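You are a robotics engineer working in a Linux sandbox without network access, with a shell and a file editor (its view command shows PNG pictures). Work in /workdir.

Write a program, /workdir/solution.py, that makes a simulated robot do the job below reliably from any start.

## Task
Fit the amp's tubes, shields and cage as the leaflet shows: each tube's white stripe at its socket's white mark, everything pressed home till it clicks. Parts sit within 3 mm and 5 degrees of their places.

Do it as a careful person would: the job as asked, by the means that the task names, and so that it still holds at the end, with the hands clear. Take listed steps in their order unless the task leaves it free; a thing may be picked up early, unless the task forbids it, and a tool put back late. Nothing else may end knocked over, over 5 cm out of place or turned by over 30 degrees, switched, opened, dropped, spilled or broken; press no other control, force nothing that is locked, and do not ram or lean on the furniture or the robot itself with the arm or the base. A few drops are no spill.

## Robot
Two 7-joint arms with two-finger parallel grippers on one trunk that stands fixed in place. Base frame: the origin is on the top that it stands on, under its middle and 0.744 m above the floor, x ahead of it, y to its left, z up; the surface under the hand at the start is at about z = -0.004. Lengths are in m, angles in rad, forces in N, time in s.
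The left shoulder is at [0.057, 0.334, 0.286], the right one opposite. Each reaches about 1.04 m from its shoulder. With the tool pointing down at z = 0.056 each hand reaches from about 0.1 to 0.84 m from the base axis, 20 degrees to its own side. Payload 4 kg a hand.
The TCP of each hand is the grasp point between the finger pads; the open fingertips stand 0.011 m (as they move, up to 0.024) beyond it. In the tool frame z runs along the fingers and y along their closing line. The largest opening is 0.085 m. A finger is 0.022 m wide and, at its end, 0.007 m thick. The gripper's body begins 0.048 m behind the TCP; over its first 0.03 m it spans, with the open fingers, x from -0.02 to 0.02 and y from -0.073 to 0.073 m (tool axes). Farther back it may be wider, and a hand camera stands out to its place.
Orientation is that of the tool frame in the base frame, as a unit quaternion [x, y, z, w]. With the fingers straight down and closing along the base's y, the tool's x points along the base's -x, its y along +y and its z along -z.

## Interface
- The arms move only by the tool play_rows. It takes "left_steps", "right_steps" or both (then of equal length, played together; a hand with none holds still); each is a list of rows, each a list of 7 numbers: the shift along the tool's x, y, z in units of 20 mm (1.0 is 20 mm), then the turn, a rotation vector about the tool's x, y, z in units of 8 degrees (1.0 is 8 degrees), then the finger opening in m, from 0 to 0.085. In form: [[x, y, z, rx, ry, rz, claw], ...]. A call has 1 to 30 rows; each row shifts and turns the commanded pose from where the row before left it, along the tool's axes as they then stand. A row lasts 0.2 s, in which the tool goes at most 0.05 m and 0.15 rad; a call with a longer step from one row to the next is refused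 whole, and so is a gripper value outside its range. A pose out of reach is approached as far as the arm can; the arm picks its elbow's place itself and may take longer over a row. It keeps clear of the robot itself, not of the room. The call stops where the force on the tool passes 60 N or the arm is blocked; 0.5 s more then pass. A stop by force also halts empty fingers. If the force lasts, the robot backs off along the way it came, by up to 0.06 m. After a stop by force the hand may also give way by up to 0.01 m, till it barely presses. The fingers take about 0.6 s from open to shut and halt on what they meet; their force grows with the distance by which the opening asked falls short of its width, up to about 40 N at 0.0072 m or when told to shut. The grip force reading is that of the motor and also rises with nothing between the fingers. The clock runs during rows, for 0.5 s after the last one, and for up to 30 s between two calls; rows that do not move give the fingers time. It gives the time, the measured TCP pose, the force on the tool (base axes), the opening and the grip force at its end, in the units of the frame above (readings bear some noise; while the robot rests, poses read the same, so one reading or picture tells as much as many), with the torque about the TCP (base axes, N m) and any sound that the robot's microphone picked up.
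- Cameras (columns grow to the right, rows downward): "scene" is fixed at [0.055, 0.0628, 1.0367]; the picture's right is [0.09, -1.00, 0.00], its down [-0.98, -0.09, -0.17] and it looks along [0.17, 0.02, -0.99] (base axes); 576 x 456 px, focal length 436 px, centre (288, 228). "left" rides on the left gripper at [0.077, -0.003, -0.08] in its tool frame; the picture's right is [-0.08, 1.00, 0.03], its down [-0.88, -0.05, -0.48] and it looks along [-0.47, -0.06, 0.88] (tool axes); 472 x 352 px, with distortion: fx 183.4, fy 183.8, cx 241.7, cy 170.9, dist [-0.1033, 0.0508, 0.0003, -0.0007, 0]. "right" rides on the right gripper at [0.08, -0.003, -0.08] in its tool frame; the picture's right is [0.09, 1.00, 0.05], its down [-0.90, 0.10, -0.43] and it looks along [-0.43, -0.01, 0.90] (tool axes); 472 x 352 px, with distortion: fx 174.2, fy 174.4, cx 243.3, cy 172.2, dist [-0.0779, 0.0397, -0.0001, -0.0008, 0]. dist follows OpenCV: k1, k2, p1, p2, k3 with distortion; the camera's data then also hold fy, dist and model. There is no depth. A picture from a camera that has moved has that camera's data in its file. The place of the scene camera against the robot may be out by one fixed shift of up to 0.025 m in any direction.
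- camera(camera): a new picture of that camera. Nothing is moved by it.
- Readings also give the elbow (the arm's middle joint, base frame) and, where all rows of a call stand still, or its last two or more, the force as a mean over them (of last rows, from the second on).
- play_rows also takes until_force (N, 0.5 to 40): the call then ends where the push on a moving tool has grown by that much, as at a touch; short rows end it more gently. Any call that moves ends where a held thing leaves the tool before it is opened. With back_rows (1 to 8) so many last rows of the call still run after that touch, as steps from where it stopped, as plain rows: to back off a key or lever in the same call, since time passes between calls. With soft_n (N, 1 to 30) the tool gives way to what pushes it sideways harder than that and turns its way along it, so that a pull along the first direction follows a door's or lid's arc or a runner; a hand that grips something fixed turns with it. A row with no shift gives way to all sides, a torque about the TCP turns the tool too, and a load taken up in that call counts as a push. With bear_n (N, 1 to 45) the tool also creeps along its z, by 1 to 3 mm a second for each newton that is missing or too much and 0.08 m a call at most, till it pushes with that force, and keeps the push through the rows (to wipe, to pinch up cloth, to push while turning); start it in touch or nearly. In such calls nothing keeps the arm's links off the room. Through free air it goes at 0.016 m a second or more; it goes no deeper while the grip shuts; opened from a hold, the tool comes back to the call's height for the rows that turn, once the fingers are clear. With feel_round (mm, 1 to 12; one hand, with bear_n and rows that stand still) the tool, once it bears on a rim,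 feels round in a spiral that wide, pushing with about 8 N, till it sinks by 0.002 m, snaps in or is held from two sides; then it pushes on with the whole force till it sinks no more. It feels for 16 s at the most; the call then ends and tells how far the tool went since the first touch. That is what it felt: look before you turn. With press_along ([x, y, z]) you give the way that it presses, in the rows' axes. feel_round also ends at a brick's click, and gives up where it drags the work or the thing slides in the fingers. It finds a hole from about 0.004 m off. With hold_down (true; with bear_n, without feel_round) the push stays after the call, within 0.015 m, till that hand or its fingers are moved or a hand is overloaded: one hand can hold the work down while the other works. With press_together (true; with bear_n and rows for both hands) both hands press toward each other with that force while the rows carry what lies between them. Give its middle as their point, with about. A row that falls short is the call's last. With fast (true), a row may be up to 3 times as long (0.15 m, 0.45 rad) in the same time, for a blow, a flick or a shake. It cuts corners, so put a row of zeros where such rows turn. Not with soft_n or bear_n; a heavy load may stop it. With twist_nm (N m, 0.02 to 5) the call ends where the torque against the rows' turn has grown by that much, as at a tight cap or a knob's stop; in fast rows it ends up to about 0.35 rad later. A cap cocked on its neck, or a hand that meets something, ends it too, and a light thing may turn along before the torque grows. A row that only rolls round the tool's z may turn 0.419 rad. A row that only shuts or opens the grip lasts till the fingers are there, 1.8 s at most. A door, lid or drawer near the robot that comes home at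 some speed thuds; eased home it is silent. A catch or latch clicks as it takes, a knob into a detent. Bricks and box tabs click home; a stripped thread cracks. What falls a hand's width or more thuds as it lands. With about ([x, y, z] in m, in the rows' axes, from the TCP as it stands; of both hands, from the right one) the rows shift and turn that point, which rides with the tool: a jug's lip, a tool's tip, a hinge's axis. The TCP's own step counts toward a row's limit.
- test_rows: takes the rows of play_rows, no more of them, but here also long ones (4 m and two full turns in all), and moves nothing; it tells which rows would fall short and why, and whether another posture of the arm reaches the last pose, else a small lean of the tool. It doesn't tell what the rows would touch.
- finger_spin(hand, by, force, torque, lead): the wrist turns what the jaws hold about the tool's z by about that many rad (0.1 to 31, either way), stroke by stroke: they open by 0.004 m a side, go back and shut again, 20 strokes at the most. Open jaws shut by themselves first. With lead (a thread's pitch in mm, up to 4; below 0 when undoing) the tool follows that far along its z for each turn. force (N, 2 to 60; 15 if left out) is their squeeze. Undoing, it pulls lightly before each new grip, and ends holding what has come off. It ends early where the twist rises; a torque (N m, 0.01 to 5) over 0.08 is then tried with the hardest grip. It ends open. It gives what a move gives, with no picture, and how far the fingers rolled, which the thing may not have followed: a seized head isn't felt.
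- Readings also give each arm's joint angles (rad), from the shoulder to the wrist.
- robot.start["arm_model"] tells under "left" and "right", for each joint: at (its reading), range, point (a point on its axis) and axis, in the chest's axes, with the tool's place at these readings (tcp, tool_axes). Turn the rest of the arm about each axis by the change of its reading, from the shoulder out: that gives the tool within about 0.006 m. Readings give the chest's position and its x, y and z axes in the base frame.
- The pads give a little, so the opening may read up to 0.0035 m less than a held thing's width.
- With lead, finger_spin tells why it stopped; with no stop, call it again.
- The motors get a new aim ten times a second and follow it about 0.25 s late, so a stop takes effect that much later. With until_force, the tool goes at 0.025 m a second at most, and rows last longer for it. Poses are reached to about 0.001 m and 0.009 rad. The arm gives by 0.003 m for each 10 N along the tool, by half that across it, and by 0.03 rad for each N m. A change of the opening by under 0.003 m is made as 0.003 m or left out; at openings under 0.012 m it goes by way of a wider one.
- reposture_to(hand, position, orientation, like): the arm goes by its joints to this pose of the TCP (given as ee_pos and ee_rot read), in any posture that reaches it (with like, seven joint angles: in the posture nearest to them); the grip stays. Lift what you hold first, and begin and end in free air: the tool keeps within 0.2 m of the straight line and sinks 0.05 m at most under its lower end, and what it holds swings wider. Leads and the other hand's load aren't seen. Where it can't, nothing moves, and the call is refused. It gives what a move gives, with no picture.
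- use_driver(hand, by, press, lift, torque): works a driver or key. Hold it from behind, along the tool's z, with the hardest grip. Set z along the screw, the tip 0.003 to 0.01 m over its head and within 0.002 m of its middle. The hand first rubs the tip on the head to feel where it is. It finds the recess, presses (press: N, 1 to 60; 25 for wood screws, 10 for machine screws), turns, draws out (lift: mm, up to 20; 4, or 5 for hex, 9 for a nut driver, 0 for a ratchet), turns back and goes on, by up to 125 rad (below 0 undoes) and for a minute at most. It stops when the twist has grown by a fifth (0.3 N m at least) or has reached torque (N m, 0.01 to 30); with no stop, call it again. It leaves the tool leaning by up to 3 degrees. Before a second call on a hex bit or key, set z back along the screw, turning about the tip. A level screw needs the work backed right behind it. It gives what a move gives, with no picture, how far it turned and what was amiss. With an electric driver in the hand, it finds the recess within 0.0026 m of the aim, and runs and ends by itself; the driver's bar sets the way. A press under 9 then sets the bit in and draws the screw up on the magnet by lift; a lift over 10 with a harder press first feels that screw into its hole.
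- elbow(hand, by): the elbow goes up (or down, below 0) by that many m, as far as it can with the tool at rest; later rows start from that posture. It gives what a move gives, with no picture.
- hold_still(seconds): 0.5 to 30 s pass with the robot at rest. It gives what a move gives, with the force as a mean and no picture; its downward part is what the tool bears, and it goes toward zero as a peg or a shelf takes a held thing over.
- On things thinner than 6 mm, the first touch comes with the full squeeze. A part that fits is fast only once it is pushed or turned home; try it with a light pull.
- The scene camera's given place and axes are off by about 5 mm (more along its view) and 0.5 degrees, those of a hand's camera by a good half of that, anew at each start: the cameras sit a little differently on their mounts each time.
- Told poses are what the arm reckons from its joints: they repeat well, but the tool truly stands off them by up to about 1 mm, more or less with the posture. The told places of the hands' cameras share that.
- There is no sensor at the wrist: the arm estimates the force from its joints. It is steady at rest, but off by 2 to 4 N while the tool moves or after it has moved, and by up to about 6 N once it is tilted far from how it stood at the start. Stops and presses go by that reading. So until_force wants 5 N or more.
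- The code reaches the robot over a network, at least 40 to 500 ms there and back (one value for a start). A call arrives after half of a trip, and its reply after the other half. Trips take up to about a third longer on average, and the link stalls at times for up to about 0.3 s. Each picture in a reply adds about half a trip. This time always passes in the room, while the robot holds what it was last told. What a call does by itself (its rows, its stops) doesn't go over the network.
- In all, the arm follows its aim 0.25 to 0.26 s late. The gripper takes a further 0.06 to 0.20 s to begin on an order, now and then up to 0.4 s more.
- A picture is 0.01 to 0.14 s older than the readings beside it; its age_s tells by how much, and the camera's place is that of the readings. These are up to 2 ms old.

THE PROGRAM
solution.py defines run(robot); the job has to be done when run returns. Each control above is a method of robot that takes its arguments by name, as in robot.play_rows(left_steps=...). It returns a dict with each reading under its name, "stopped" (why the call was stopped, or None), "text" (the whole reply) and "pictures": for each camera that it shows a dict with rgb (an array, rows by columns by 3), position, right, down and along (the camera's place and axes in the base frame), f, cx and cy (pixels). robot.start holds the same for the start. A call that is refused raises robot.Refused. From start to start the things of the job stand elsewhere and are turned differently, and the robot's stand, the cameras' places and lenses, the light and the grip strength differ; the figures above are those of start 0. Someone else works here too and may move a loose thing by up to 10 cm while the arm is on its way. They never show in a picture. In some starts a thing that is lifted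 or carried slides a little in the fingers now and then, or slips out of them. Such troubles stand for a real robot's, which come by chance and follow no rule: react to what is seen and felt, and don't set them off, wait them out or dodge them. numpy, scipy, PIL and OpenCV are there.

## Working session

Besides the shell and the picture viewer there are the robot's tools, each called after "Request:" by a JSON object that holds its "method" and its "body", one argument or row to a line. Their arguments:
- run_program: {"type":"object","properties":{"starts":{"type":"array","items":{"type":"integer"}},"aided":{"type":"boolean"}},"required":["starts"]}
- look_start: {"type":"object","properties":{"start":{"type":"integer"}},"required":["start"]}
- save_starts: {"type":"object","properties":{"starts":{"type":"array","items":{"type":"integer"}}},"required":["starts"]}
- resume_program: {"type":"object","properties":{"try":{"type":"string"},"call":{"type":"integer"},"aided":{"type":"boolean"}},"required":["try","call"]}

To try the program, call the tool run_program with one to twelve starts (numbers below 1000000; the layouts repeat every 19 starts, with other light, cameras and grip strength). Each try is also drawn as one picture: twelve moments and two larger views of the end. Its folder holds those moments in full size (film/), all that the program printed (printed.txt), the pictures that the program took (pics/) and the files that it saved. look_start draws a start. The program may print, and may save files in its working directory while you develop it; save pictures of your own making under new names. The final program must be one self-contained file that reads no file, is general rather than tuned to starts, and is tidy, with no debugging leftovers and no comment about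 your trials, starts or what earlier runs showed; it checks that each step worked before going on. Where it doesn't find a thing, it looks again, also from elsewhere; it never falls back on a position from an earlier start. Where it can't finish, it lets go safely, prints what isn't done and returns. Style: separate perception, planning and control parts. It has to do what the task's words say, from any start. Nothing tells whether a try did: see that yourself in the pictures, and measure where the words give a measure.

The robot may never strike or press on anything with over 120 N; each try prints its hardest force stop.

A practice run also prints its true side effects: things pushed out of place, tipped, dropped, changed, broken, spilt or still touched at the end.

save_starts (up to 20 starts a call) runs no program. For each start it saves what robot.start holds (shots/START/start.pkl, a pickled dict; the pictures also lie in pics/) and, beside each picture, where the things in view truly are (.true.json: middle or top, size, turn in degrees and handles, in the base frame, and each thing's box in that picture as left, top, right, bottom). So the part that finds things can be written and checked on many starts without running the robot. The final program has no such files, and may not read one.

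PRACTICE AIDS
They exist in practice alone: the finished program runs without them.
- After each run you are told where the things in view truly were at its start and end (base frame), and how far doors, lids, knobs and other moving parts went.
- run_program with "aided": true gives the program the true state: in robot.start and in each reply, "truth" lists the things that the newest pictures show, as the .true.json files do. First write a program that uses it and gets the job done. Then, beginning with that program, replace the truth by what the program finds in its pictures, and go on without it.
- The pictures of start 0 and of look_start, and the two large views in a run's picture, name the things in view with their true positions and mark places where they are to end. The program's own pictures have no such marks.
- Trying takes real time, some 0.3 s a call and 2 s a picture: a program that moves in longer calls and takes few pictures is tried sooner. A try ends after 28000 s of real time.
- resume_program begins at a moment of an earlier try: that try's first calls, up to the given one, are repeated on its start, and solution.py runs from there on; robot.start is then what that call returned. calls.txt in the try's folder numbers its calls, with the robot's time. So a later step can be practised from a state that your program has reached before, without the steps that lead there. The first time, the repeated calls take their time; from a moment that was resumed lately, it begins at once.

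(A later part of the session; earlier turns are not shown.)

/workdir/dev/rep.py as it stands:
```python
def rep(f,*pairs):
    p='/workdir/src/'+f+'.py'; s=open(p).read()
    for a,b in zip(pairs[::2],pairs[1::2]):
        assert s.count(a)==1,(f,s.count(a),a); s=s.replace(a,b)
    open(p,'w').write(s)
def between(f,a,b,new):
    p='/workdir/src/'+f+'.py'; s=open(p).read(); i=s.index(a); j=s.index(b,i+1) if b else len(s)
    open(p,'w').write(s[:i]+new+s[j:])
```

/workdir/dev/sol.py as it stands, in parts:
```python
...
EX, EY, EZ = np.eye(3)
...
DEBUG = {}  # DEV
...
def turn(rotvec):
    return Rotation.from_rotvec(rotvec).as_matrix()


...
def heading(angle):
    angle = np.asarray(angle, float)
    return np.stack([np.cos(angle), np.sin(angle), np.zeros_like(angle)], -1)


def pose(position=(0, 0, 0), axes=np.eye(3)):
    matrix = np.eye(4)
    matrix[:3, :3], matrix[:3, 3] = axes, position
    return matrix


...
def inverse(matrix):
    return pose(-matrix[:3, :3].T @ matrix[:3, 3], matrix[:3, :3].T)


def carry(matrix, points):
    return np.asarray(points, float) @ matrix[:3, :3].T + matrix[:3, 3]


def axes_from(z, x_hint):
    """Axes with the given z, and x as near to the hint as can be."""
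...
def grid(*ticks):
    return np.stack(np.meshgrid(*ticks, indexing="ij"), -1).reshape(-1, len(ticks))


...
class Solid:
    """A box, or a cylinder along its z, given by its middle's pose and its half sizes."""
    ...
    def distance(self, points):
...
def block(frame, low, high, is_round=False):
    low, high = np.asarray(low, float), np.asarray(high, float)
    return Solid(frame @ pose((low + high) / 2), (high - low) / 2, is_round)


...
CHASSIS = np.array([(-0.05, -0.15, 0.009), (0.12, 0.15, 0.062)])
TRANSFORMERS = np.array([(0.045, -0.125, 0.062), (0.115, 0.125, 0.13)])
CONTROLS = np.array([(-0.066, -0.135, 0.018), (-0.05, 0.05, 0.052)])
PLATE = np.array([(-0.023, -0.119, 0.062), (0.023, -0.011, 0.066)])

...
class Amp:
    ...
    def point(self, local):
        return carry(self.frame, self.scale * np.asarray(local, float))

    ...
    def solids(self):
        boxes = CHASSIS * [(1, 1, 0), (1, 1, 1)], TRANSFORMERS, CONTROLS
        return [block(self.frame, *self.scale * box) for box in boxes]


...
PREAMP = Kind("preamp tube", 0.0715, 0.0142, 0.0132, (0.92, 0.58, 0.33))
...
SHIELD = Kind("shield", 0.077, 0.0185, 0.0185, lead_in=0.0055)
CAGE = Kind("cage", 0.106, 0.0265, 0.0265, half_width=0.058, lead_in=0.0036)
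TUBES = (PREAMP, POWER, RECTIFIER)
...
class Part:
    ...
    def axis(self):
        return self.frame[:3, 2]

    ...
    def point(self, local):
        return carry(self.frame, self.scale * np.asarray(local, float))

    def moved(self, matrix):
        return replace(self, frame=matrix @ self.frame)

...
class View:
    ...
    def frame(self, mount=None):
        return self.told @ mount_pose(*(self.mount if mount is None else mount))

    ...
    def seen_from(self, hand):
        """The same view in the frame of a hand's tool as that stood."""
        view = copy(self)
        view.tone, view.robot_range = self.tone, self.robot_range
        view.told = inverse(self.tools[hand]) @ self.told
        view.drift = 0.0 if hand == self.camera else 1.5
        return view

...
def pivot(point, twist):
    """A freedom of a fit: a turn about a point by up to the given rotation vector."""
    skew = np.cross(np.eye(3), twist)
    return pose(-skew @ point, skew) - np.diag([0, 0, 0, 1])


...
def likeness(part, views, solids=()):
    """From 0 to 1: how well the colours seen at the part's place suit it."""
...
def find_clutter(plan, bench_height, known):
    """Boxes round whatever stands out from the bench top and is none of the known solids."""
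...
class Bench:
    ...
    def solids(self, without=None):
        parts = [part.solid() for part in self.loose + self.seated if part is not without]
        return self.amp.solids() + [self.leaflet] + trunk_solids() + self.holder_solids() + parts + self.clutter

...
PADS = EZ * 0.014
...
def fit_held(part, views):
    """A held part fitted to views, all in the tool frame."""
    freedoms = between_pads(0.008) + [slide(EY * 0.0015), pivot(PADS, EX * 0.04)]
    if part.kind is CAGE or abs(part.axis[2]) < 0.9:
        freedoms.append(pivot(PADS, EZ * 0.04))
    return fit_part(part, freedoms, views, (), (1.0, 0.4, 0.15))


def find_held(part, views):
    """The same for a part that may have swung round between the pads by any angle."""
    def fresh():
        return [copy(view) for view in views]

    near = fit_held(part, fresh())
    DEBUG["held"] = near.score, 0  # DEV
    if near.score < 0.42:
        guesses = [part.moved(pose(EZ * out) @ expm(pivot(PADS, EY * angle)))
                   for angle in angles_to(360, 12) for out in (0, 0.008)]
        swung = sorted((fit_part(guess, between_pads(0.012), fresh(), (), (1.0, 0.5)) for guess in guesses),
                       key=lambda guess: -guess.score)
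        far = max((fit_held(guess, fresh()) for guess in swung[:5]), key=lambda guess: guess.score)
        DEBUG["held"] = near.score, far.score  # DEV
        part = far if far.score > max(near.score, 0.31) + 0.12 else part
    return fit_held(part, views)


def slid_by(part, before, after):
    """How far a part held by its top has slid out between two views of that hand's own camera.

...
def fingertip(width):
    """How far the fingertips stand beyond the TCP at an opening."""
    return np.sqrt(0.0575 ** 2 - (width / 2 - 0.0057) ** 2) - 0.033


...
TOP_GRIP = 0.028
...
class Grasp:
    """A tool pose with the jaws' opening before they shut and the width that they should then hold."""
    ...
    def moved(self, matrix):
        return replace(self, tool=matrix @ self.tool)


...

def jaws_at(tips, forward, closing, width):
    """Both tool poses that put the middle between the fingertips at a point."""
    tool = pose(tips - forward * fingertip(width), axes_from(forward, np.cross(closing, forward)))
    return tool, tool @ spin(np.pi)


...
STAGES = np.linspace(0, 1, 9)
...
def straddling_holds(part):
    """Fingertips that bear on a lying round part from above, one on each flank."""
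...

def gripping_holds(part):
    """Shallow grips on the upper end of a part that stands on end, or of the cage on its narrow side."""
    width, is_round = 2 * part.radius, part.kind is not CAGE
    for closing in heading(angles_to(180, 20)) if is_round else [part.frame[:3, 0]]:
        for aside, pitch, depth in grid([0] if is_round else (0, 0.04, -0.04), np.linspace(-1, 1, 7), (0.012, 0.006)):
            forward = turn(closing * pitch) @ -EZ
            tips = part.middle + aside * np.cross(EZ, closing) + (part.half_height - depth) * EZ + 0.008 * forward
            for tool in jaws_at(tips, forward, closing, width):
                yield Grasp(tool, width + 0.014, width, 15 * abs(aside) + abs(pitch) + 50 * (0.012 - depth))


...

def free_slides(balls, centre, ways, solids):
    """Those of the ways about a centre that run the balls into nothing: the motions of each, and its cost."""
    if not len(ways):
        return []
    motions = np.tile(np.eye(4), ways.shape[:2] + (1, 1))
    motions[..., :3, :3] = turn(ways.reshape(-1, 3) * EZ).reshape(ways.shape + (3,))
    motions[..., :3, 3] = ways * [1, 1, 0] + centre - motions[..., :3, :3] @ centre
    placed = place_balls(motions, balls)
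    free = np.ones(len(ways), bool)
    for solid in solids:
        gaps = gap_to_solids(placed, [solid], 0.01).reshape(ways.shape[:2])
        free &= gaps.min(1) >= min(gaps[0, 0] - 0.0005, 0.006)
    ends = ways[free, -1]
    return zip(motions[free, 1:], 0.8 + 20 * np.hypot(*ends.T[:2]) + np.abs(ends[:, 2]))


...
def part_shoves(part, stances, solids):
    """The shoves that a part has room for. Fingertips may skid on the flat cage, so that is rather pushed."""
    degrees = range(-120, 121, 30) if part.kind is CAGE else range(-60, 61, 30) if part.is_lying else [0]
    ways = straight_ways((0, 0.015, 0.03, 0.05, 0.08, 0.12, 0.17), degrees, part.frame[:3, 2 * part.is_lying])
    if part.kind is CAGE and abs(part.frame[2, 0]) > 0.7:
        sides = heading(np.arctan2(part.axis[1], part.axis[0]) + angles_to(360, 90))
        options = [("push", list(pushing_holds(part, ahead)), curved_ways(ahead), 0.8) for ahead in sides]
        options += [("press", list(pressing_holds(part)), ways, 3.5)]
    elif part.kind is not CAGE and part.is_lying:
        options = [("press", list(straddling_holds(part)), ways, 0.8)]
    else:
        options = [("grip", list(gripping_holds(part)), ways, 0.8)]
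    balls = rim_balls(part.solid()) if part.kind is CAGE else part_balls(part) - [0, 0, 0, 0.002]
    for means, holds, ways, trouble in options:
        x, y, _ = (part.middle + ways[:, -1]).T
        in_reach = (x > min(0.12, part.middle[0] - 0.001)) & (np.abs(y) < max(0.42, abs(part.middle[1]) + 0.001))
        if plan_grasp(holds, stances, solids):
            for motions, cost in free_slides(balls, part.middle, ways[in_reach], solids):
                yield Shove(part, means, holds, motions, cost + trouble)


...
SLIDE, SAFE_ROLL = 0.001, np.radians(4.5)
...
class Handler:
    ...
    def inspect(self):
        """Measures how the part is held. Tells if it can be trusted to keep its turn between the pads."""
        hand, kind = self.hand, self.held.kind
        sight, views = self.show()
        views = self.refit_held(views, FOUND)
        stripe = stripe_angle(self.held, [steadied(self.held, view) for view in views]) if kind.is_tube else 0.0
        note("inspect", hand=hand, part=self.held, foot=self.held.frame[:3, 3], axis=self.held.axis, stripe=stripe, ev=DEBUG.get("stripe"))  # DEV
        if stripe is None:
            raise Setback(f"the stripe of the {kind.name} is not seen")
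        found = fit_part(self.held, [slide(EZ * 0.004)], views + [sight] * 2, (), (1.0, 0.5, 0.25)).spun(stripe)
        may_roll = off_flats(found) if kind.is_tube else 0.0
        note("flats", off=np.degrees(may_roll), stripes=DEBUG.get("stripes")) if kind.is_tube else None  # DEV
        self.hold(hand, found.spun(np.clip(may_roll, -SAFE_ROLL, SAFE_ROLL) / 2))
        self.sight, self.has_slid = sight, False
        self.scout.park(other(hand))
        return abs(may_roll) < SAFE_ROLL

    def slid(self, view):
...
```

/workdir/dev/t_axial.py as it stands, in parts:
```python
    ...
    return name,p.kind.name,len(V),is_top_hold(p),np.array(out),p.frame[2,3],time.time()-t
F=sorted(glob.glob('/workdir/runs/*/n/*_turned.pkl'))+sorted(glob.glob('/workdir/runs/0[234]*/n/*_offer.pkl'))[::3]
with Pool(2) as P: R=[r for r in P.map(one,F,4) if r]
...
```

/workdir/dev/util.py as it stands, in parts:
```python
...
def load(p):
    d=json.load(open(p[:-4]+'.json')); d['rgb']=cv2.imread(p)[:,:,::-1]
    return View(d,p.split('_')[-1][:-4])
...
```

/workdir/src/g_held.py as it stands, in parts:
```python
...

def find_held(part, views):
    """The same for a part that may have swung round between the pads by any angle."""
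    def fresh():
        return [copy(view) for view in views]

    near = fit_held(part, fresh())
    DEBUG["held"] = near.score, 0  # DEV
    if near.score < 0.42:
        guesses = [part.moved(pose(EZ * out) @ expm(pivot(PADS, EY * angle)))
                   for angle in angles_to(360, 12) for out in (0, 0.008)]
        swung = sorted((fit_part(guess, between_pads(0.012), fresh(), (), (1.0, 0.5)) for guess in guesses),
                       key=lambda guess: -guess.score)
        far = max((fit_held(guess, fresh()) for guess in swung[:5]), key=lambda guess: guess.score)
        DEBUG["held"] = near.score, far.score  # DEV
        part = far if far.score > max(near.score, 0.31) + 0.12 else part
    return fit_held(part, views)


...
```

View /workdir/v/a.png

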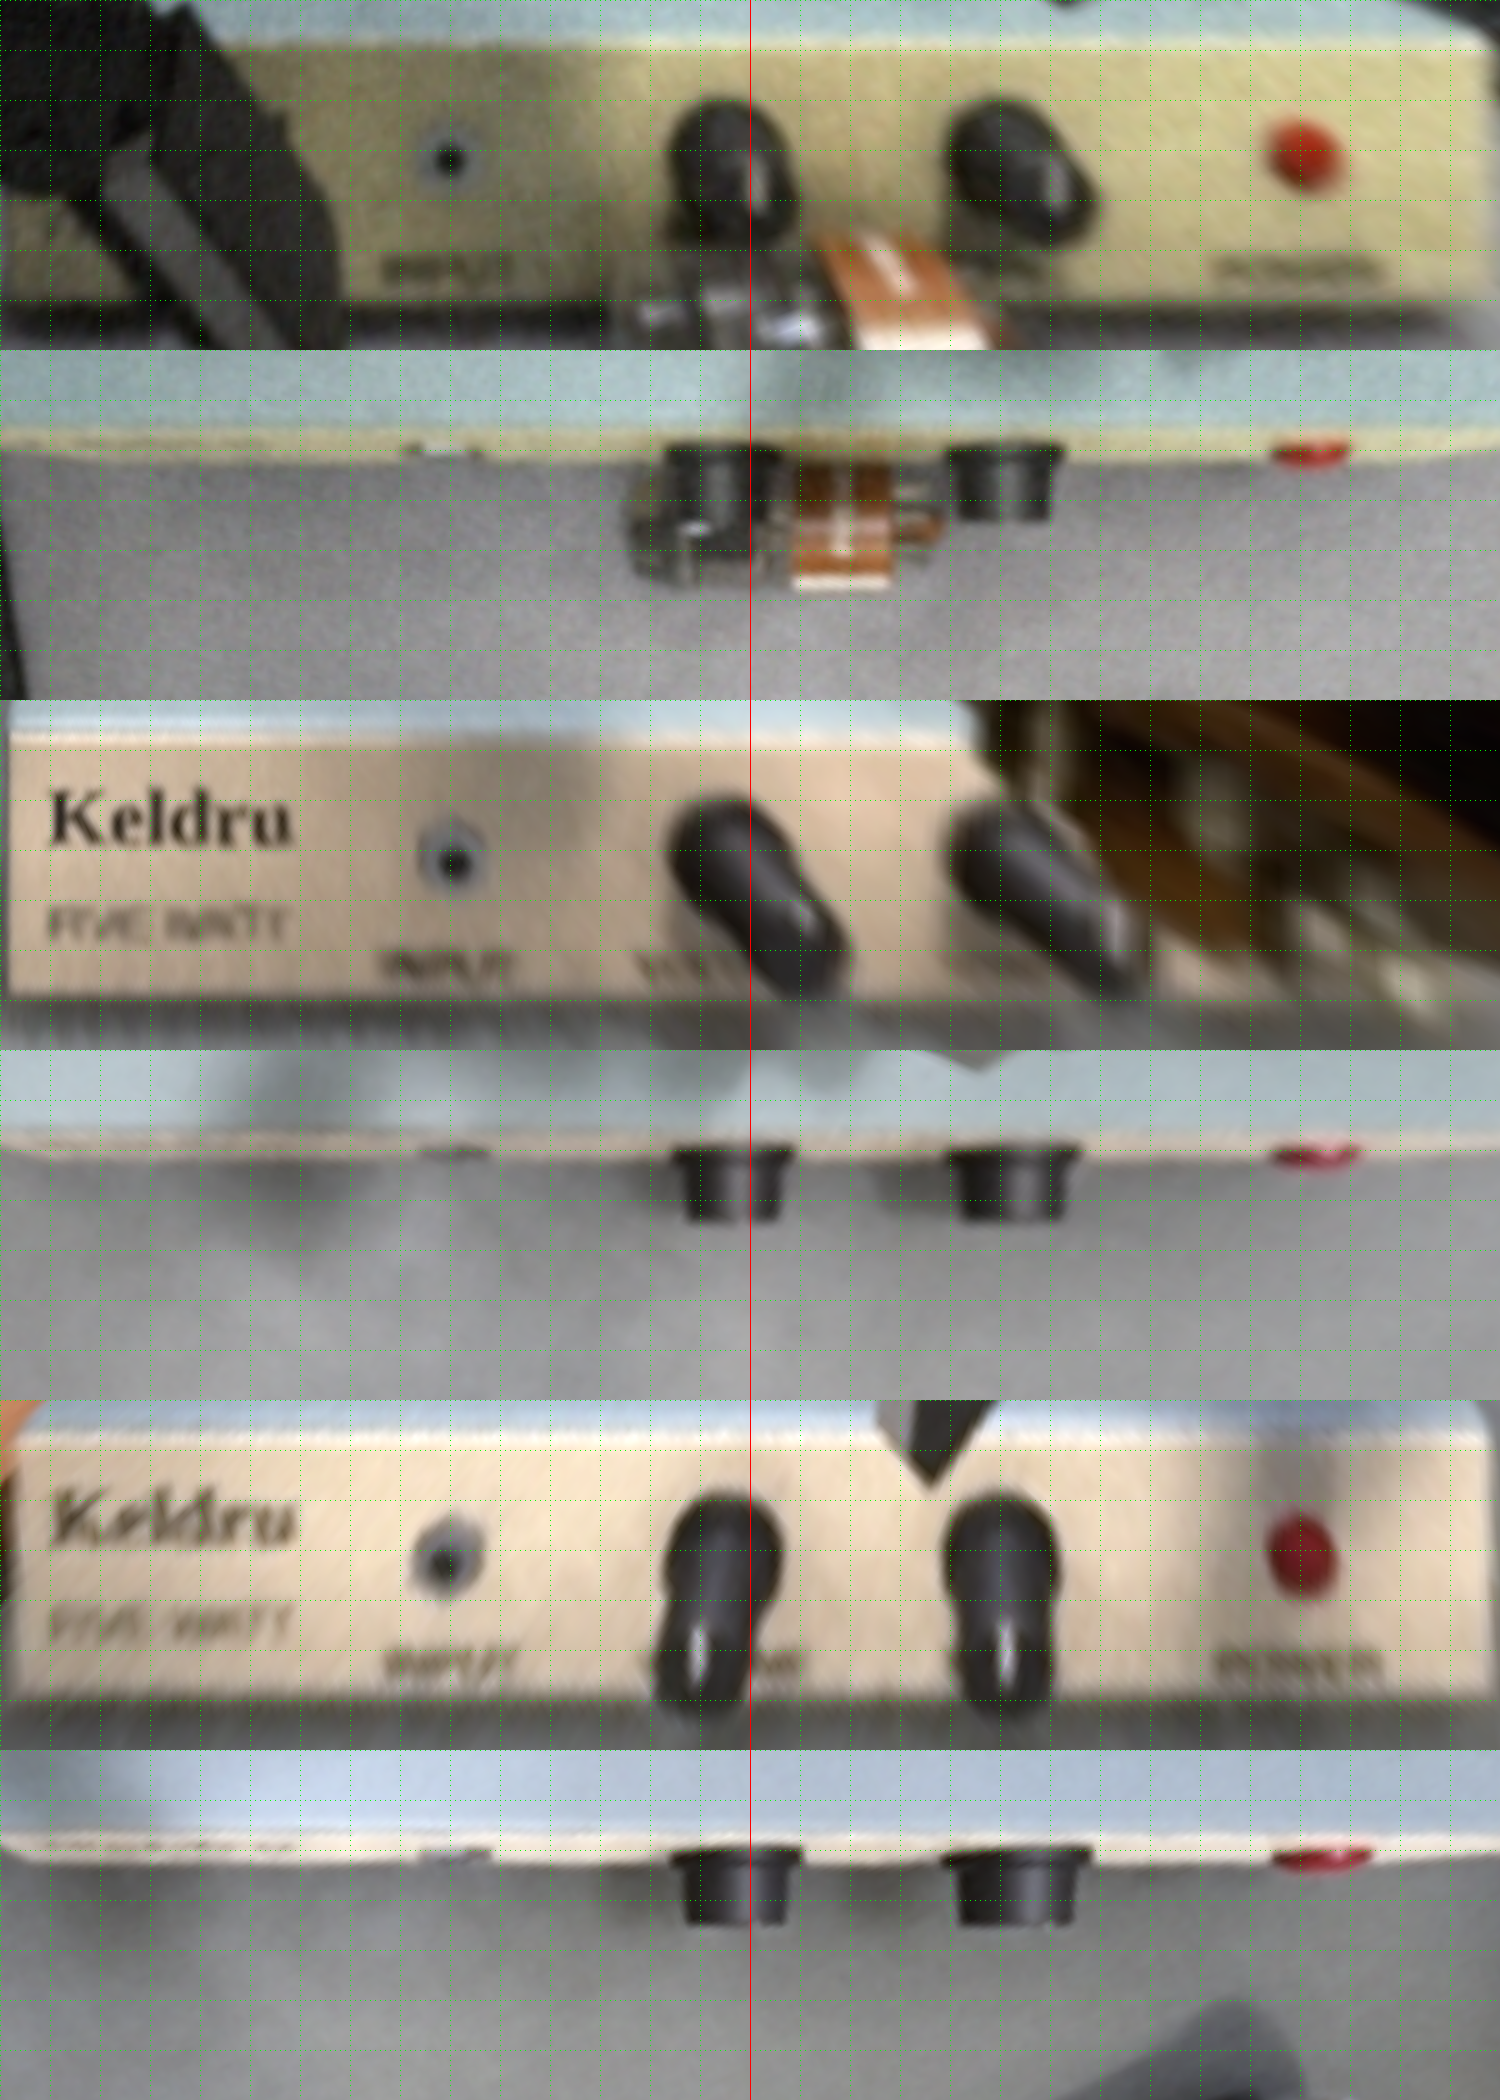

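```bash
cd /workdir; cp -r src dev/src_047; grep -n "amp.solids\|mistaken" src/*; sed -n 1,344p src/f_bench.py
```

```text
src/f_bench.py:128:                           views, amp.solids()[:2], rounds)
src/f_bench.py:168:    mistaken: list = field(default_factory=list)
src/f_bench.py:173:        return self.amp.solids()[:2] + [self.leaflet] + trunk_solids() + self.holder_solids()[:1] + parts
src/f_bench.py:181:        return self.amp.solids() + [self.leaflet] + trunk_solids() + self.holder_solids() + parts + self.clutter
src/f_bench.py:296:            errors = sum(known.kind is part.kind and known.solid().distance(part.middle) < 0 for known in self.mistaken)
src/f_bench.py:338:            screens = self.amp.solids() + [loose.solid() for loose in self.loose]
src/s_scout.py:153:            bench.mistaken.append(part)
# ======================================================================================
# Perception: what lies on the bench
# ======================================================================================

class Map:
    """A plan of part of the bench at one height, each spot taken from the views most above it.

    It holds each spot's colour, and how busy the pictures are there.
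    """

    STEP = 0.002

    def __init__(self, views, centre, reach, solids):
        self.sheet = sheet_at(pose(centre), reach, self.STEP)
        total = np.zeros(self.sheet.shape, np.float32)
        weight, rises = np.zeros((2, *self.sheet.shape[:2]), np.float32)
        for view in views:
            steep = unit(view.eye - self.sheet)[..., 2]
            near = steep > 0.7
            tone, seen = view.plan_view(self.sheet[near], solids)
            share = seen * steep[near] ** 12 / (view.eye[2] - centre[2]) ** 4
            light = np.full(near.shape, np.nan)
            light[near] = np.where(seen, np.log(tone.mean(-1) + 0.15), np.nan)
            rises[near] += np.nan_to_num(np.hypot(*np.gradient(light))[near]) * share
            total[near] += tone * share[:, None]
            weight[near] += share
        self.seen = weight > 0
        self.tone = np.where(self.seen[..., None], total / np.maximum(weight, 1e-9)[..., None], np.float32(1))
        self.busy = rises / np.maximum(weight, 1e-9)

    def outside(self, solids, margin):
        free = self.seen.copy()
        for solid in solids:
            free[free] = solid.distance(self.sheet[free]) > margin
        return free

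    def rings(self, radius, count):
        """The places round which the plan is busiest all along a circle."""
        ways = heading(angles_to(360, 20))[:, :2] * radius / self.STEP
        around = [ndimage.shift(self.busy, way, order=1) for way in ways]
        return [self.sheet[tuple(cell)] for cell in peaks(np.percentile(around, 20, axis=0), 5, 0)[:count]]

    @staticmethod
    def vivid(tone):
        logs = np.log(tone + 0.15)
        return logs + 1.5 * (logs - logs.mean(-1, keepdims=True))

    def matches(self, patches, scale, angles, free, count):
        """The places and headings at which the plan correlates best with a sketch made of patches."""
        logs = self.vivid(self.tone) * free[..., None]
        powers = np.dstack([free, logs.mean(-1), (logs ** 2).mean(-1)]).astype(np.float32)
        local = sheet_at(pose(), scale * np.hypot(max(np.abs(patches[0][:2])), patches[0][2]) + 0.002, self.STEP)
        scores = []
        for angle in angles:
            along, across, _ = np.moveaxis(local @ turn(EZ * angle) / scale, -1, 0)
            sketch, window = np.full(local.shape, patches[0][3]), None
            for start, end, half, tone in patches:
                inside = np.minimum(np.minimum(along - start, end - along), half - np.abs(across))
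                cover = ramp(inside, -self.STEP, self.STEP)
                window = np.float32(cover / cover.sum()) if window is None else window
                sketch += cover[..., None] * (tone - sketch)
            sketch = self.vivid(sketch)
            sketch -= (sketch.mean(-1) * window).sum()
            share, mean, square = np.moveaxis(correlate(powers, window), -1, 0)
            mean /= np.maximum(share, 0.1)
            overlap = sum(correlate(logs[..., i], sketch[..., i] * window) for i in range(3)) / 3
            overlap -= mean * correlate(powers[..., 0], sketch.mean(-1) * window)
            variance = np.maximum(square - share * mean ** 2, 0) + 0.01
            scores.append(overlap / np.sqrt(variance * ((sketch ** 2).mean(-1) * window).sum()) * (share > 0.55))
        turned = np.argmax(scores, axis=0)
        cells = peaks(np.max(scores, axis=0), 5, 0.25)[:count]
        DEBUG["ncc"] = np.max(scores, axis=0)[tuple(cells.T)]  # DEV
        return [(self.sheet[tuple(cell)], angles[turned[tuple(cell)]]) for cell in cells]


def sketch_of(kind):
    """How a lying part looks from above: patches (from, to, half width, tone) about its anchor."""
    top, side = kind.length, max(kind.radius, kind.half_width)
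    if kind.is_tube:
        base = np.array(kind.base_tone)
        patches = [(-0.005, top + 0.008, side + 0.007, 0.8), (0, PINS, 0.003, base), (PINS, BASE_TOP, side, base),
                   (*LABEL, side - 0.003, base + 0.1), (PINS, BASE_TOP, 0.005, base + 0.55),
                   (BASE_TOP, top, kind.top_radius, 0.58), (BASE_TOP, 0.041, 0.005, 0.85)]
    elif kind is SHIELD:
        patches = [(-0.012, top + 0.012, side + 0.008, 0.85), (0, top, side, 1.0), (0, top, 0.009, 2.0)]
    else:
        patches = [(-0.03, top + 0.03, side + 0.03, 0.85), (-0.005, top + 0.005, side + 0.005, 0.4)]
    return [(start - kind.anchor, end - kind.anchor, half, tone) for start, end, half, tone in patches]


LID_SKETCH = [(-0.026, 0.026, 0.026, 0.9), (-0.015, 0.015, 0.015, 1.6), (-0.006, 0.006, 0.006, 0.4)]
HOLDER_SKETCH = [(-0.135, 0.135, 0.045, 0.85), (-0.12, 0.12, 0.03, 0.4), (-0.119, 0.119, 0.0245, (1.35, 1.0, 0.7))]
HOLDER_SKETCH += [(x - 0.009, x + 0.009, 0.009, 0.4) for x, _, _ in HOLDER_HOLES]


def find_clutter(plan, bench_height, known):
    """Boxes round whatever stands out from the bench top and is none of the known solids."""
    free = plan.outside(known, 0.003)
    logs = np.log(plan.tone + 0.15)
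    filled = np.where(free[..., None], logs, blur(logs * free[..., None], 12) / (blur(free, 12)[..., None] + 1e-6))
    ground = cv2.medianBlur(np.uint8(np.clip(filled * 80 + 140, 0, 255)), 45) / 80 - 1.75
    odd = filled - ground
    level = odd.mean(-1)
    glint = cv2.dilate(np.uint8((blur(level, 1) - blur(level, 3) > 0.17) & plan.outside(known, 0.008)), disc(5))
    mask = np.uint8(((np.ptp(odd, axis=-1) > 0.2) | (level > 0.3) | (glint > 0)) & free)
    mask = ndimage.binary_fill_holes(cv2.morphologyEx(mask, cv2.MORPH_CLOSE, disc(2))) & free
    labels, count = ndimage.label(cv2.morphologyEx(np.uint8(mask), cv2.MORPH_OPEN, disc(3)))
    solids = []
    for label in range(1, count + 1):
        centre, size, angle = cv2.minAreaRect(np.float32(plan.sheet[labels == label][:, :2]))
        is_small = max(size) < 0.036
        half = np.full(2, 0.013) if is_small else np.array(size) / 2 + 0.001
        solids.append(block(pose((*centre, bench_height)) @ spin(np.radians(angle)),
                            (*-half, 0), (*half, 0.017 if is_small else 0.032), is_small))
    return solids


def find_leaflet(views, amp):
    """The leaflet that leans behind the amp, as a solid."""
    def outline(_):
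        corners = PAGE_WIDTH / 2 * np.outer([1, -1, -1, 1, 1], EY) + PAGE_HEIGHT * np.outer([0, 0, 1, 1, 0], EZ)
        return np.vstack([straight(a, b, 0.025) for a, b in zip(corners, corners[1:])])

    def fit(frame, rounds):
        foot = frame[:3, 3]
        grow = 0.06 * (pose(-foot) - np.diag([0, 0, 0, 1]))
        return fit_outline(outline, frame, on_bench(foot, 0.022, 0.09) + [grow, slide(EZ * 0.008)],
                           views, amp.solids()[:2], rounds)

    views = nearest_views(views, amp.point([0.2, 0, 0.12]), (), 6)
    guesses = [amp.frame @ pose((0.12 * amp.scale + x, y, 0)) @ spin(angle) @ pose(axes=turn(EY * PAGE_LEAN))
               for x, y, angle in grid((0.025, 0.065), np.arange(-0.16, 0.17, 0.04), (-0.16, 0, 0.16))]
    fits = sorted((fit(guess, (1.0,)) for guess in guesses), key=lambda f: -f[1])
    frame, support = max((fit(frame, (0.6, 0.3, 0.1)) for frame, _ in fits[:4]), key=lambda f: f[1])
    size = np.linalg.norm(frame[:3, 0])
    DEBUG["leaflet"] = support  # DEV
    if support < 0.3:
        return None
    return block(pose(frame[:3, 3], frame[:3, :3] / size), (-0.002, -size * PAGE_WIDTH / 2 - 0.002, 0),
                 (0.16, size * PAGE_WIDTH / 2 + 0.002, size * PAGE_HEIGHT + 0.005))


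def find_holder(plan, views, amp, solids):
    """The pose of the wooden tube holder, or None."""
    fits = []
    for place, angle in plan.matches(HOLDER_SKETCH, amp.scale, angles_to(180, 6), plan.seen, 6):
        guess = pose((*place[:2], amp.bench)) @ spin(angle)
        fits.append(fit_holder(guess, nearest_views(views, place, solids, 6), amp, solids, 0.02))
    frame, support = max(fits, key=lambda fit: fit[1], default=(None, 0))
    DEBUG["holder"] = DEBUG["ncc"][0], support  # DEV
    return frame if support > 0.3 else None


def fit_holder(frame, views, amp, solids, way):
    return fit_outline(lambda eye: box_outline(eye, *amp.scale * HOLDER), frame,
                       on_bench(frame[:3, 3], way, 5 * way), views, solids, (1.0, 0.4, 0.15))


@dataclass
class Bench:
    """All that is known to stand and lie about, and the parts that a close look did not bear out."""
    amp: Amp
    leaflet: Solid
    holder: np.ndarray = None
    loose: list = field(default_factory=list)
    seated: list = field(default_factory=list)
    clutter: list = field(default_factory=list)
    mistaken: list = field(default_factory=list)

    def screens(self, without=None):
        """The solids that hide things from the cameras."""
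        parts = [part.solid() for part in self.loose + self.seated if part is not without]
        return self.amp.solids()[:2] + [self.leaflet] + trunk_solids() + self.holder_solids()[:1] + parts

    def holder_solids(self):
        boxes = () if self.holder is None else (HOLDER, HOLDER_PAD)
        return [block(self.holder, *self.amp.scale * box) for box in boxes]

    def solids(self, without=None):
        parts = [part.solid() for part in self.loose + self.seated if part is not without]
        return self.amp.solids() + [self.leaflet] + trunk_solids() + self.holder_solids() + parts + self.clutter

    def in_holder(self, part):
        return self.holder is not None and part.is_standing and self.holder_solids()[0].distance(part.frame[:3, 3]) < 0

    def move_holder(self, matrix):
        for part in filter(self.in_holder, self.loose):
            part.frame = matrix @ part.frame
        self.holder = matrix @ self.holder

    def with_holder_moved(self, matrix):
        bench = replace(self, loose=[copy(part) for part in self.loose])
        bench.move_holder(matrix)
        return bench

    def next_seat(self):
        """The part of the next step as it is to sit."""
        kind, place = STEPS[len(self.seated)]
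        return Part(kind, self.amp.scale, pose(self.amp.point(place), self.amp.frame[:3, :3]))

    def wanted(self):
        return [kind for kind, _ in STEPS[len(self.seated):]]

    def headroom(self, part):
        """How far a part has to rise to be clear of its neighbours and of what it covers."""
        return max((covered.length + 0.03 for covered in self.covered_by(part)), default=0.07)

    def covered_by(self, cover):
        return [part for part in self.seated if part is not cover and cover.solid().distance(part.middle) < 0]

    def amp_outline(self, eye):
        """The edges of the chassis, of the empty sockets and of the uncovered seated parts."""
        amp = self.amp
        pieces = [box_outline(eye, *amp.scale * CHASSIS, 0.025)]
        socket = amp.scale * np.array([PLATE[1, 2], SOCKET_TOP, SOCKET_RADIUS])
        for foot in amp.scale * np.outer(SOCKET_Y[len(self.seated):], EY):
            pieces.append(foot + drum_outline(eye - foot, *socket, rims=(False, True)))
        covered = [part for cover in self.seated if not cover.kind.is_tube for part in self.covered_by(cover)]
        for part in self.seated:
            if part not in covered:
                local = inverse(amp.frame) @ part.frame
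                pieces.append(carry(local, part_outline(part, carry(inverse(local), eye))))
        return np.vstack(pieces)

    def fit_amp(self, views, way, solids=(), change=np.zeros(5)):
        guess = self.amp.nudged(change).frame
        freedoms = on_bench(guess[:3, 3], way, 6 * way)
        return fit_outline(self.amp_outline, guess, freedoms, views, solids, (1.0, 0.4, 0.15))

    def follow_amp(self, views):
        """Moves the amp with its parts to where the views show it, if it has shifted. Tells if they show it."""
        frame, support = self.fit_amp(views, 0.01)
        if support < FOUND:
            shifts = np.linspace(-0.09, 0.09, 7)
            frame, support = max((self.fit_amp(views, 0.017, change=change)
                                  for change in grid(shifts, shifts, [0], (-0.2, 0, 0.2), [0])), key=lambda fit: fit[1])
        motion, ends = frame @ inverse(self.amp.frame), np.array([self.amp.socket(0), self.amp.socket(3)])
        DEBUG["amp"] = support, np.linalg.norm(carry(motion, ends) - ends, axis=1).max()  # DEV
        if support > FOUND and np.linalg.norm(carry(motion, ends) - ends, axis=1).max() > 0.0018:
            self.amp.frame = frame
            for part in self.seated:
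                part.frame = motion @ part.frame
        return support > FOUND

    def has_room(self, part, slack):
        """Whether the part's axis keeps off the known solids."""
        axis = carry(part.frame, np.outer(np.linspace(0.25, 0.75, 4), EZ * part.length))
        return min(solid.distance(axis).min() for solid in self.screens()) > part.radius - slack

    def guesses(self, kind, plan, high_plan):
        """Groups of poses worth trying wherever the plans hint at a part, and how far off they may be."""
        amp, free = self.amp, plan.outside(self.screens() + self.holder_solids(), 0.002)
        angles = angles_to(360 if kind.is_tube else 180, 15)
        for place, angle in plan.matches(sketch_of(kind), amp.scale, angles, free, 3 if kind is CAGE else 12):
            poses = lying_poses(kind, amp, place)
            if kind is CAGE:
                yield poses + standing_poses(kind, amp, place), 0.022
            elif kind is SHIELD:
                yield [part for part in poses if abs(part.axis @ heading(angle)) > 0.9], 0.009
            else:
                yield [part for part in poses if self.has_room(part, 0.009)], 0.004
        if kind.is_tube:
            for cell in peaks(blur(plan.busy * free, 3.5), 5, 0)[:10]:
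                poses = staggered(lying_poses(kind, amp, plan.sheet[tuple(cell)]), -0.001)
                yield [part for part in poses if self.has_room(part, 0.012)], 0.007
        if kind is SHIELD:
            lids = [place for place, _ in high_plan.matches(LID_SKETCH, amp.scale, [0.0], high_plan.seen, 10)]
            for place in lids + high_plan.rings(amp.scale * SHIELD.radius, 8):
                yield standing_poses(kind, amp, place), 0.006

    def guesses_on_amp(self, views):
        """The same for the part of the next step, if that has fallen onto the chassis or onto its seat."""
        seat = self.next_seat()
        plans = [self.plan(views, CHASSIS[1, 2] + height) for height in (0.016, SHIELD.length)]
        for plan in plans:
            plan.seen &= self.amp.is_under(plan.sheet)
        yield from self.guesses(seat.kind, *plans)
        yield [seat.moved(pose(EZ * rise)) for rise in (0.003, 0.007, 0.011)], 0.006

    def fits(self, groups, views):
        screens = self.screens()
        for poses, way in groups:
            seeing = poses and nearest_views(views, poses[0].point(EZ * poses[0].kind.anchor), screens, 5)
            if len(seeing) > 1:
                yield best_fit(poses, seeing, screens, way)

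    def fits_after_fall(self, groups, views):
        """The best fits of a part that may also have landed on the amp, or lean on something."""
        screens = self.screens()
        for part in best_of(self.fits(chain(groups, self.guesses_on_amp(views)), views), 6):
            yield leaning_fit(part, nearest_views(views, part.middle, screens, 5), screens)

    def admit(self, fits, wanted):
        """Takes the best of the fits for loose parts, and strikes them off the wanted list."""
        def rank(part):
            errors = sum(known.kind is part.kind and known.solid().distance(part.middle) < 0 for known in self.mistaken)
            return -part.score * 0.5 ** errors

        for part in sorted(fits, key=rank):
            DEBUG["found"].append(part)  # DEV
            is_on_seat = np.linalg.norm(part.middle - self.next_seat().middle) < 0.015
            has_room = self.has_room(part, 0.008) or part.kind.is_tube and self.in_holder(part) or is_on_seat
            is_new = all(known.solid().distance(part.middle) > 0.005 for known in self.loose)
            if part.score > GLIMPSED and part.kind in wanted and has_room and is_new:
                wanted.remove(part.kind)
                self.loose.append(part)

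    def plan(self, views, height):
        return Map(views, (0.33, 0, self.amp.bench + height * self.amp.scale), (0.39, 0.54), self.screens())

    def locate_holder(self, views):
        self.holder = None
        self.holder = find_holder(self.plan(views, 0.02), views, self.amp, self.screens())

    def survey(self, views, has_part_fallen):
        """Finds the wanted parts and whatever else lies about."""
        wanted, self.loose, self.clutter = self.wanted(), [], []
        DEBUG["found"] = []  # DEV
        holes = [] if self.holder is None else [self.holder @ pose(hole) for hole in self.amp.scale * HOLDER_HOLES]
        in_holes = list(self.fits([([Part(kind, self.amp.scale, hole)], 0.004)
                                   for hole in holes for kind in set(wanted) if kind.is_tube], views))
        self.admit([tube for tube in in_holes if tube.score > FOUND], wanted)
        plan, high_plan = self.plan(views, 0.016), self.plan(views, SHIELD.length)
        for kind in (CAGE, RECTIFIER, PREAMP, POWER, SHIELD):
            if kind in wanted:
                faint = [tube for tube in in_holes if tube.kind is kind]
                groups = list(self.guesses(kind, plan, high_plan))
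                if has_part_fallen and kind is self.next_seat().kind:
                    self.admit([*faint, *self.fits_after_fall(groups, views)], wanted)
                else:
                    self.admit([*faint, *self.fits(groups, views)], wanted)
        DEBUG["plan"] = plan  # DEV
        self.clutter = find_clutter(self.plan(views, 0.015), self.amp.bench, self.solids())

    def refit_near(self, part, views):
        """Fits the holder and the loose parts next to a part anew, from its close views."""
        if self.holder is not None and self.holder_solids()[0].distance(part.middle) < 0.07:
            screens = self.amp.solids() + [loose.solid() for loose in self.loose]
            frame, support = fit_holder(self.holder, views, self.amp, screens, 0.006)
            self.holder = frame if support > 0.3 else self.holder
        for near in self.loose:
            if near is not part and near.solid().distance(part.middle) < 0.07:
                found = best_fit([near], views, self.screens(near), 0.005)
                near.frame = found.frame if found.score > FOUND else near.frame
```

```bash
cd /workdir; cat > /tmp/e.py <<'E'
exec(open('/workdir/dev/rep.py').read())
rep('b_kit','CONTROLS = np.array([(-0.066, -0.135, 0.018), (-0.05, 0.05, 0.052)])\n',
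'''CONTROLS = np.array([(-0.05, 0.005, 0.0385), (-0.05, -0.05, 0.0385), (-0.04, -0.11, 0.0385)])
CONTROL_HALF = np.array([0.011, 0.011, 0.016])
''',
'''        boxes = CHASSIS * [(1, 1, 0), (1, 1, 1)], TRANSFORMERS, CONTROLS
        return [block(self.frame, *self.scale * box) for box in boxes]
''','''        boxes = [block(self.frame, *self.scale * box) for box in (CHASSIS * [(1, 1, 0), (1, 1, 1)], TRANSFORMERS)]
        axes = axes_from(self.frame[:3, 0], EZ)
        return boxes + [Solid(pose(place, axes), self.scale * CONTROL_HALF, True) for place in self.point(CONTROLS)]
''')
rep('q_shove','''def gripping_holds(part):''','''def butting_holds(part, ahead):
    """Shut fingers behind one end of a lying round part, leaning back from it."""
    behind = part.middle - (part.length / 2 + 0.013) * ahead - part.half_height * EZ
    for aside, roll, pitch in grid((0, 0.005, -0.005), 0.22 * np.arange(-3, 4), (0.3, 0.6)):
        across = turn(ahead * roll) @ -EZ
        forward, closing = turn(np.cross(across, ahead) * pitch) @ across, turn(np.cross(across, ahead) * pitch) @ ahead
        tips = behind + aside * np.cross(EZ, ahead) + (0.006 + 0.011 * abs(np.sin(roll)) + 0.005 * pitch) * EZ
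        for tool in jaws_at(tips, forward, closing, 0):
            yield Grasp(tool, 0, 0, 100 * abs(aside) + abs(roll) + pitch)


def gripping_holds(part):''',
'''        options = [("press", list(straddling_holds(part)), ways, 0.8)]
''','''        options = [("press", list(straddling_holds(part)), ways, 0.8)]
        options += [("push", list(butting_holds(part, ahead)), lengthwise_ways(ahead), 3.5) for ahead in sides[::2]]
''',
'''    if part.kind is CAGE and abs(part.frame[2, 0]) > 0.7:
        sides = heading(np.arctan2(part.axis[1], part.axis[0]) + angles_to(360, 90))
''','''    sides = heading(np.arctan2(part.axis[1], part.axis[0]) + angles_to(360, 90))
    if part.kind is CAGE and abs(part.frame[2, 0]) > 0.7:
''',
'''def free_slides(balls''','''def lengthwise_ways(ahead):
    """Ways in stages that keep close to one direction."""
    lengths, slants = grid(np.arange(0.02, 0.2, 0.02), (0, 0.03, -0.03, 0.07, -0.07)).T[..., None, None]
    return lengths * STAGES[:, None] * (ahead + slants * np.cross(EZ, ahead))


def free_slides(balls''',
'''    """The shoves that a part has room for. Fingertips may skid on the flat cage, so that is rather pushed."""
''','''    """The shoves that a part has room for.

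    Fingertips may skid on the flat cage, so that is rather pushed; a round part may roll away from a push.
    """
''')
rep('g_held','''    """The same for a part that may have swung round between the pads by any angle."""
    def fresh():
        return [copy(view) for view in views]

    near = fit_held(part, fresh())
    DEBUG["held"] = near.score, 0  # DEV
    if near.score < 0.42:
        guesses = [part.moved(pose(EZ * out) @ expm(pivot(PADS, EY * angle)))
                   for angle in angles_to(360, 12) for out in (0, 0.008)]
''','''    """The same for a part that may have swung round between the pads by any angle.

    One rim of a tube may be taken for another. Views from all round tell by its base's colour where it has slid to.
    """
    def fresh():
        return [copy(view) for view in views]

    def merit(tube):
        return tube.score + 0.15 * likeness(tube, views)

    near = fit_held(part, fresh())
    guesses = [part.moved(pose(EZ * out) @ expm(pivot(PADS, EY * angle)))
               for angle in angles_to(360, 12) for out in (0, 0.008)]
    if part.kind.is_tube and len(views) > 5:
        slid = max((fit_held(part.moved(pose(way * part.axis)), fresh()) for way in 0.008 * np.arange(-4, 5)), key=merit)
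        part, near = (slid, slid) if merit(slid) > max(merit(near), 0.31) + 0.05 else (part, near)
    DEBUG["held"] = near.score, 0  # DEV
    if near.score < 0.42:
''')
E
python3 /tmp/e.py; python3 dev/x117c.py
cat > dev/x117d.py <<'E'
exec(open('/workdir/dev/util.py').read())
held,D,h0,vs=pickle.load(open('/workdir/dev/x117.pkl','rb')); held.kind=PREAMP
for raw in D:
    for o in (-.03,-.02,-.015,-.008,0,.008,.016,.03):
        V=[v.seen_from('right') for v in raw]; f=find_held(held.moved(pose(EZ*o)),V); print(round(1000*f.frame[2,3]),round(f.score,2),round(likeness(f,V),2),end=' | ')
    print(round(1000*(fingertip(.027)-f.frame[2,3]+f.length)))
E
python3 dev/x117d.py
```

```text
axis [0.19 0.98 0.03] grasp None clear 0
holds 16 [np.float64(1.9), np.float64(1.9), np.float64(2.2), np.float64(2.2), np.float64(2.5), np.float64(2.5), np.float64(2.8), np.float64(2.8)]
left [(30, 28, 60, 60), (27, 51, 60, 60), (13, -14, 60, 60), (24, -10, 60, 60), (0, None, 60, 60), (25, -34, 60, 60)]
right [(31, 28, 60, 60), (27, 51, 60, 60), (29, -14, 60, 60), (0, None, 60, 60), (25, 60, 60, 60), (0, None, 60, 60)]
hold ('right', np.float64(2.1498303964647385))
124
['press:r 2.5 -49,9,0'] 17 0.5540666580200195
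87 0.44 0.85 | 87 0.44 0.85 | 87 0.45 0.85 | 87 0.4 0.85 | 87 0.4 0.85 | 86 0.4 0.85 | 87 0.43 0.85 | 87 0.43 0.85 | 14
56 0.38 0.0 | 88 0.49 0.9 | 88 0.49 0.9 | 88 0.5 0.9 | 88 0.5 0.9 | 88 0.48 0.91 | 88 0.47 0.9 | 88 0.48 0.91 | 13
56 0.39 0.0 | 87 0.44 0.87 | 87 0.44 0.85 | 87 0.44 0.87 | 87 0.44 0.87 | 87 0.44 0.85 | 87 0.45 0.85 | 87 0.46 0.85 | 14
```

```bash
cd /workdir; cat > /tmp/e.py <<'E'
exec(open('/workdir/dev/rep.py').read())
rep('g_held','''        slid = max((fit_held(part.moved(pose(way * part.axis)), fresh()) for way in 0.008 * np.arange(-4, 5)), key=merit)
''','''        slid = max((fit_held(part.moved(pose(0.008 * step * part.axis)), fresh()) for step in range(-5, 6)), key=merit)
''')
rep('p_grasp','''def jaws_at(tips''','''def is_shallow(part):
    """Whether the pads barely reach over the top of a part, which is given in the tool frame."""
    return fingertip(2 * part.radius) - carry(part.frame, EZ * part.length)[2] < 0.6 * TOP_GRIP


def jaws_at(tips''')
rep('t_hands','''        return abs(may_roll) < SAFE_ROLL
''','''        return not kind.is_tube or abs(may_roll) < SAFE_ROLL and not is_shallow(found)
''','''Tells if it can be trusted to keep its turn between the pads.''','''Tells if it can be trusted to keep its pose between the pads.''')
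E
python3 /tmp/e.py; python3 dev/x117d.py
cat > dev/t_axial3.py <<'E'
exec(open('/workdir/dev/util.py').read())
from multiprocessing import Pool
import time
cv2.setNumThreads(1)
new=find_held
exec('def find_held'+open('/workdir/dev/src_047/g_held.py').read().split('def find_held')[1].split('\n\n\n')[0]); old=find_held
def one(f):
    k=pickle.load(open(f,'rb')); name=f.split('/')[3]+'/'+f.split('/')[-1][:-4]
    p=k['part']; p=replace(p,kind=[x for x in TUBES+(SHIELD,CAGE) if x.name==p.kind.name][0])
    if len(k['views'])<6 or not p.kind.is_tube: return None
    V=lambda:[v.seen_from(k['hand']) for v in k['views']]; a=old(p,V()); t=time.time(); b=new(p,V()); t=time.time()-t
    far=[np.linalg.norm(new(p.moved(pose(EZ*o)),V()).middle-a.middle) for o in (-.03,-.015,.015,.03)]
    return name,p.kind.name,np.linalg.norm(a.middle-b.middle),a.score,b.score,likeness(b,V()),fingertip(2*b.radius)-carry(b.frame,EZ*b.length)[2],t,max(far)
F=sorted(glob.glob('/workdir/runs/*/n/*_turned.pkl'))
with Pool(2) as P: R=[r for r in P.map(one,F,4) if r]
A=np.array([r[2:] for r in R]); print(len(R)); print(np.percentile(A,[0,10,50,90,100],axis=0))
for r in R:
    if r[2]>.001 or r[-1]>.002 or r[6]<.02: print(r[0],r[1],np.array(r[2:]))
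E
time python3 dev/t_axial3.py
```

```text
87 0.44 0.85 | 87 0.44 0.85 | 87 0.45 0.85 | 87 0.4 0.85 | 87 0.4 0.85 | 86 0.4 0.85 | 87 0.43 0.85 | 87 0.43 0.85 | 14
88 0.48 0.9 | 88 0.48 0.91 | 88 0.49 0.9 | 88 0.5 0.9 | 88 0.5 0.9 | 88 0.48 0.91 | 88 0.47 0.9 | 88 0.48 0.91 | 13
87 0.44 0.85 | 87 0.44 0.87 | 87 0.44 0.85 | 87 0.44 0.87 | 87 0.44 0.87 | 87 0.44 0.85 | 87 0.45 0.85 | 87 0.46 0.85 | 14
58
[[0.     0.3059 0.3059 0.5224 0.0189 0.5855 0.    ]
 [0.     0.4161 0.4161 0.7095 0.0245 0.6268 0.0001]
 [0.     0.5262 0.5262 0.9051 0.026  0.7454 0.0003]
 [0.     0.6276 0.6276 0.9383 0.0284 1.4232 0.001 ]
 [0.     0.6585 0.6585 0.9683 0.0303 3.6397 0.0039]]
030_start62/056_turned preamp tube [0.     0.3059 0.3059 0.787  0.0257 2.6272 0.0039]
030_start67/071_turned preamp tube [0.     0.5439 0.5439 0.9134 0.02   0.6041 0.0002]
032_start66/046_turned preamp tube [0.     0.4407 0.4407 0.9318 0.0189 0.7279 0.001 ]
real	2m37.247s
user	4m58.617s
sys	0m8.873s
```

```bash
cd /workdir; ls runs/*/n/*_survey.pkl | wc -l; cat > dev/t_clut.py <<'E'
exec(open('/workdir/dev/util.py').read())
from multiprocessing import Pool
cv2.setNumThreads(1)
OLD=np.array([(-0.066, -0.135, 0.018), (-0.05, 0.05, 0.052)])
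def one(f):
    k=pickle.load(open(f,'rb')); B=k['bench']; B.clutter=[]
    for p in B.loose+B.seated: p.kind=[x for x in TUBES+(SHIELD,CAGE) if x.name==p.kind.name][0]
    plan=B.plan(k['views'],.015); out=[]
    for known in (B.solids()+[block(B.amp.frame,*B.amp.scale*OLD)],B.solids()):
        C=find_clutter(plan,B.amp.bench,known)
        out.append([np.round(1000*carry(inverse(B.amp.frame),c.frame[:3,3])[:2]).tolist() for c in C if B.amp.solids()[0].distance(c.frame[:3,3])<.04])
    return f.split('/')[3],out
F=sorted(glob.glob('/workdir/runs/0[234]*/n/*_survey.pkl'))[-90:]
with Pool(2) as P:
    R=P.map(one,F)
print(len(R))
for r in R:
    if r[1][0] or r[1][1]: print(r)
E
time python3 dev/t_clut.py
```

```text
565
90
('037_start75', [[[-12.0, 176.0]], [[-12.0, 176.0]]])
('037_start75', [[[26.0, 186.0]], [[26.0, 186.0]]])
('037_start75', [[[39.0, 188.0]], [[39.0, 188.0]]])
('037_start77', [[[140.0, -121.0]], [[140.0, -121.0]]])
('037_start77', [[[140.0, -121.0]], [[140.0, -121.0]]])
('037_start77', [[[140.0, -121.0]], [[140.0, -121.0]]])
('037_start77', [[[140.0, -120.0]], [[140.0, -120.0]]])
('037_start77', [[[145.0, 15.0]], [[145.0, 15.0]]])
('037_start79', [[[-24.0, 177.0]], [[-24.0, 177.0]]])
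('037_start79', [[[75.0, 176.0]], [[75.0, 176.0]]])
('037_start79', [[[-28.0, 176.0]], [[-28.0, 176.0]]])
('040_start83', [[[137.0, -132.0]], [[137.0, -132.0]]])
('040_start87', [[[147.0, -60.0]], [[147.0, -60.0]]])
('046_start110', [[[131.0, 69.0]], [[131.0, 69.0]]])
('046_start112', [[[141.0, -27.0]], [[141.0, -27.0]]])
('046_start115', [[[138.0, -129.0]], [[138.0, -129.0]]])
real	3m20.665s
user	6m3.814s
sys	0m7.921s
```

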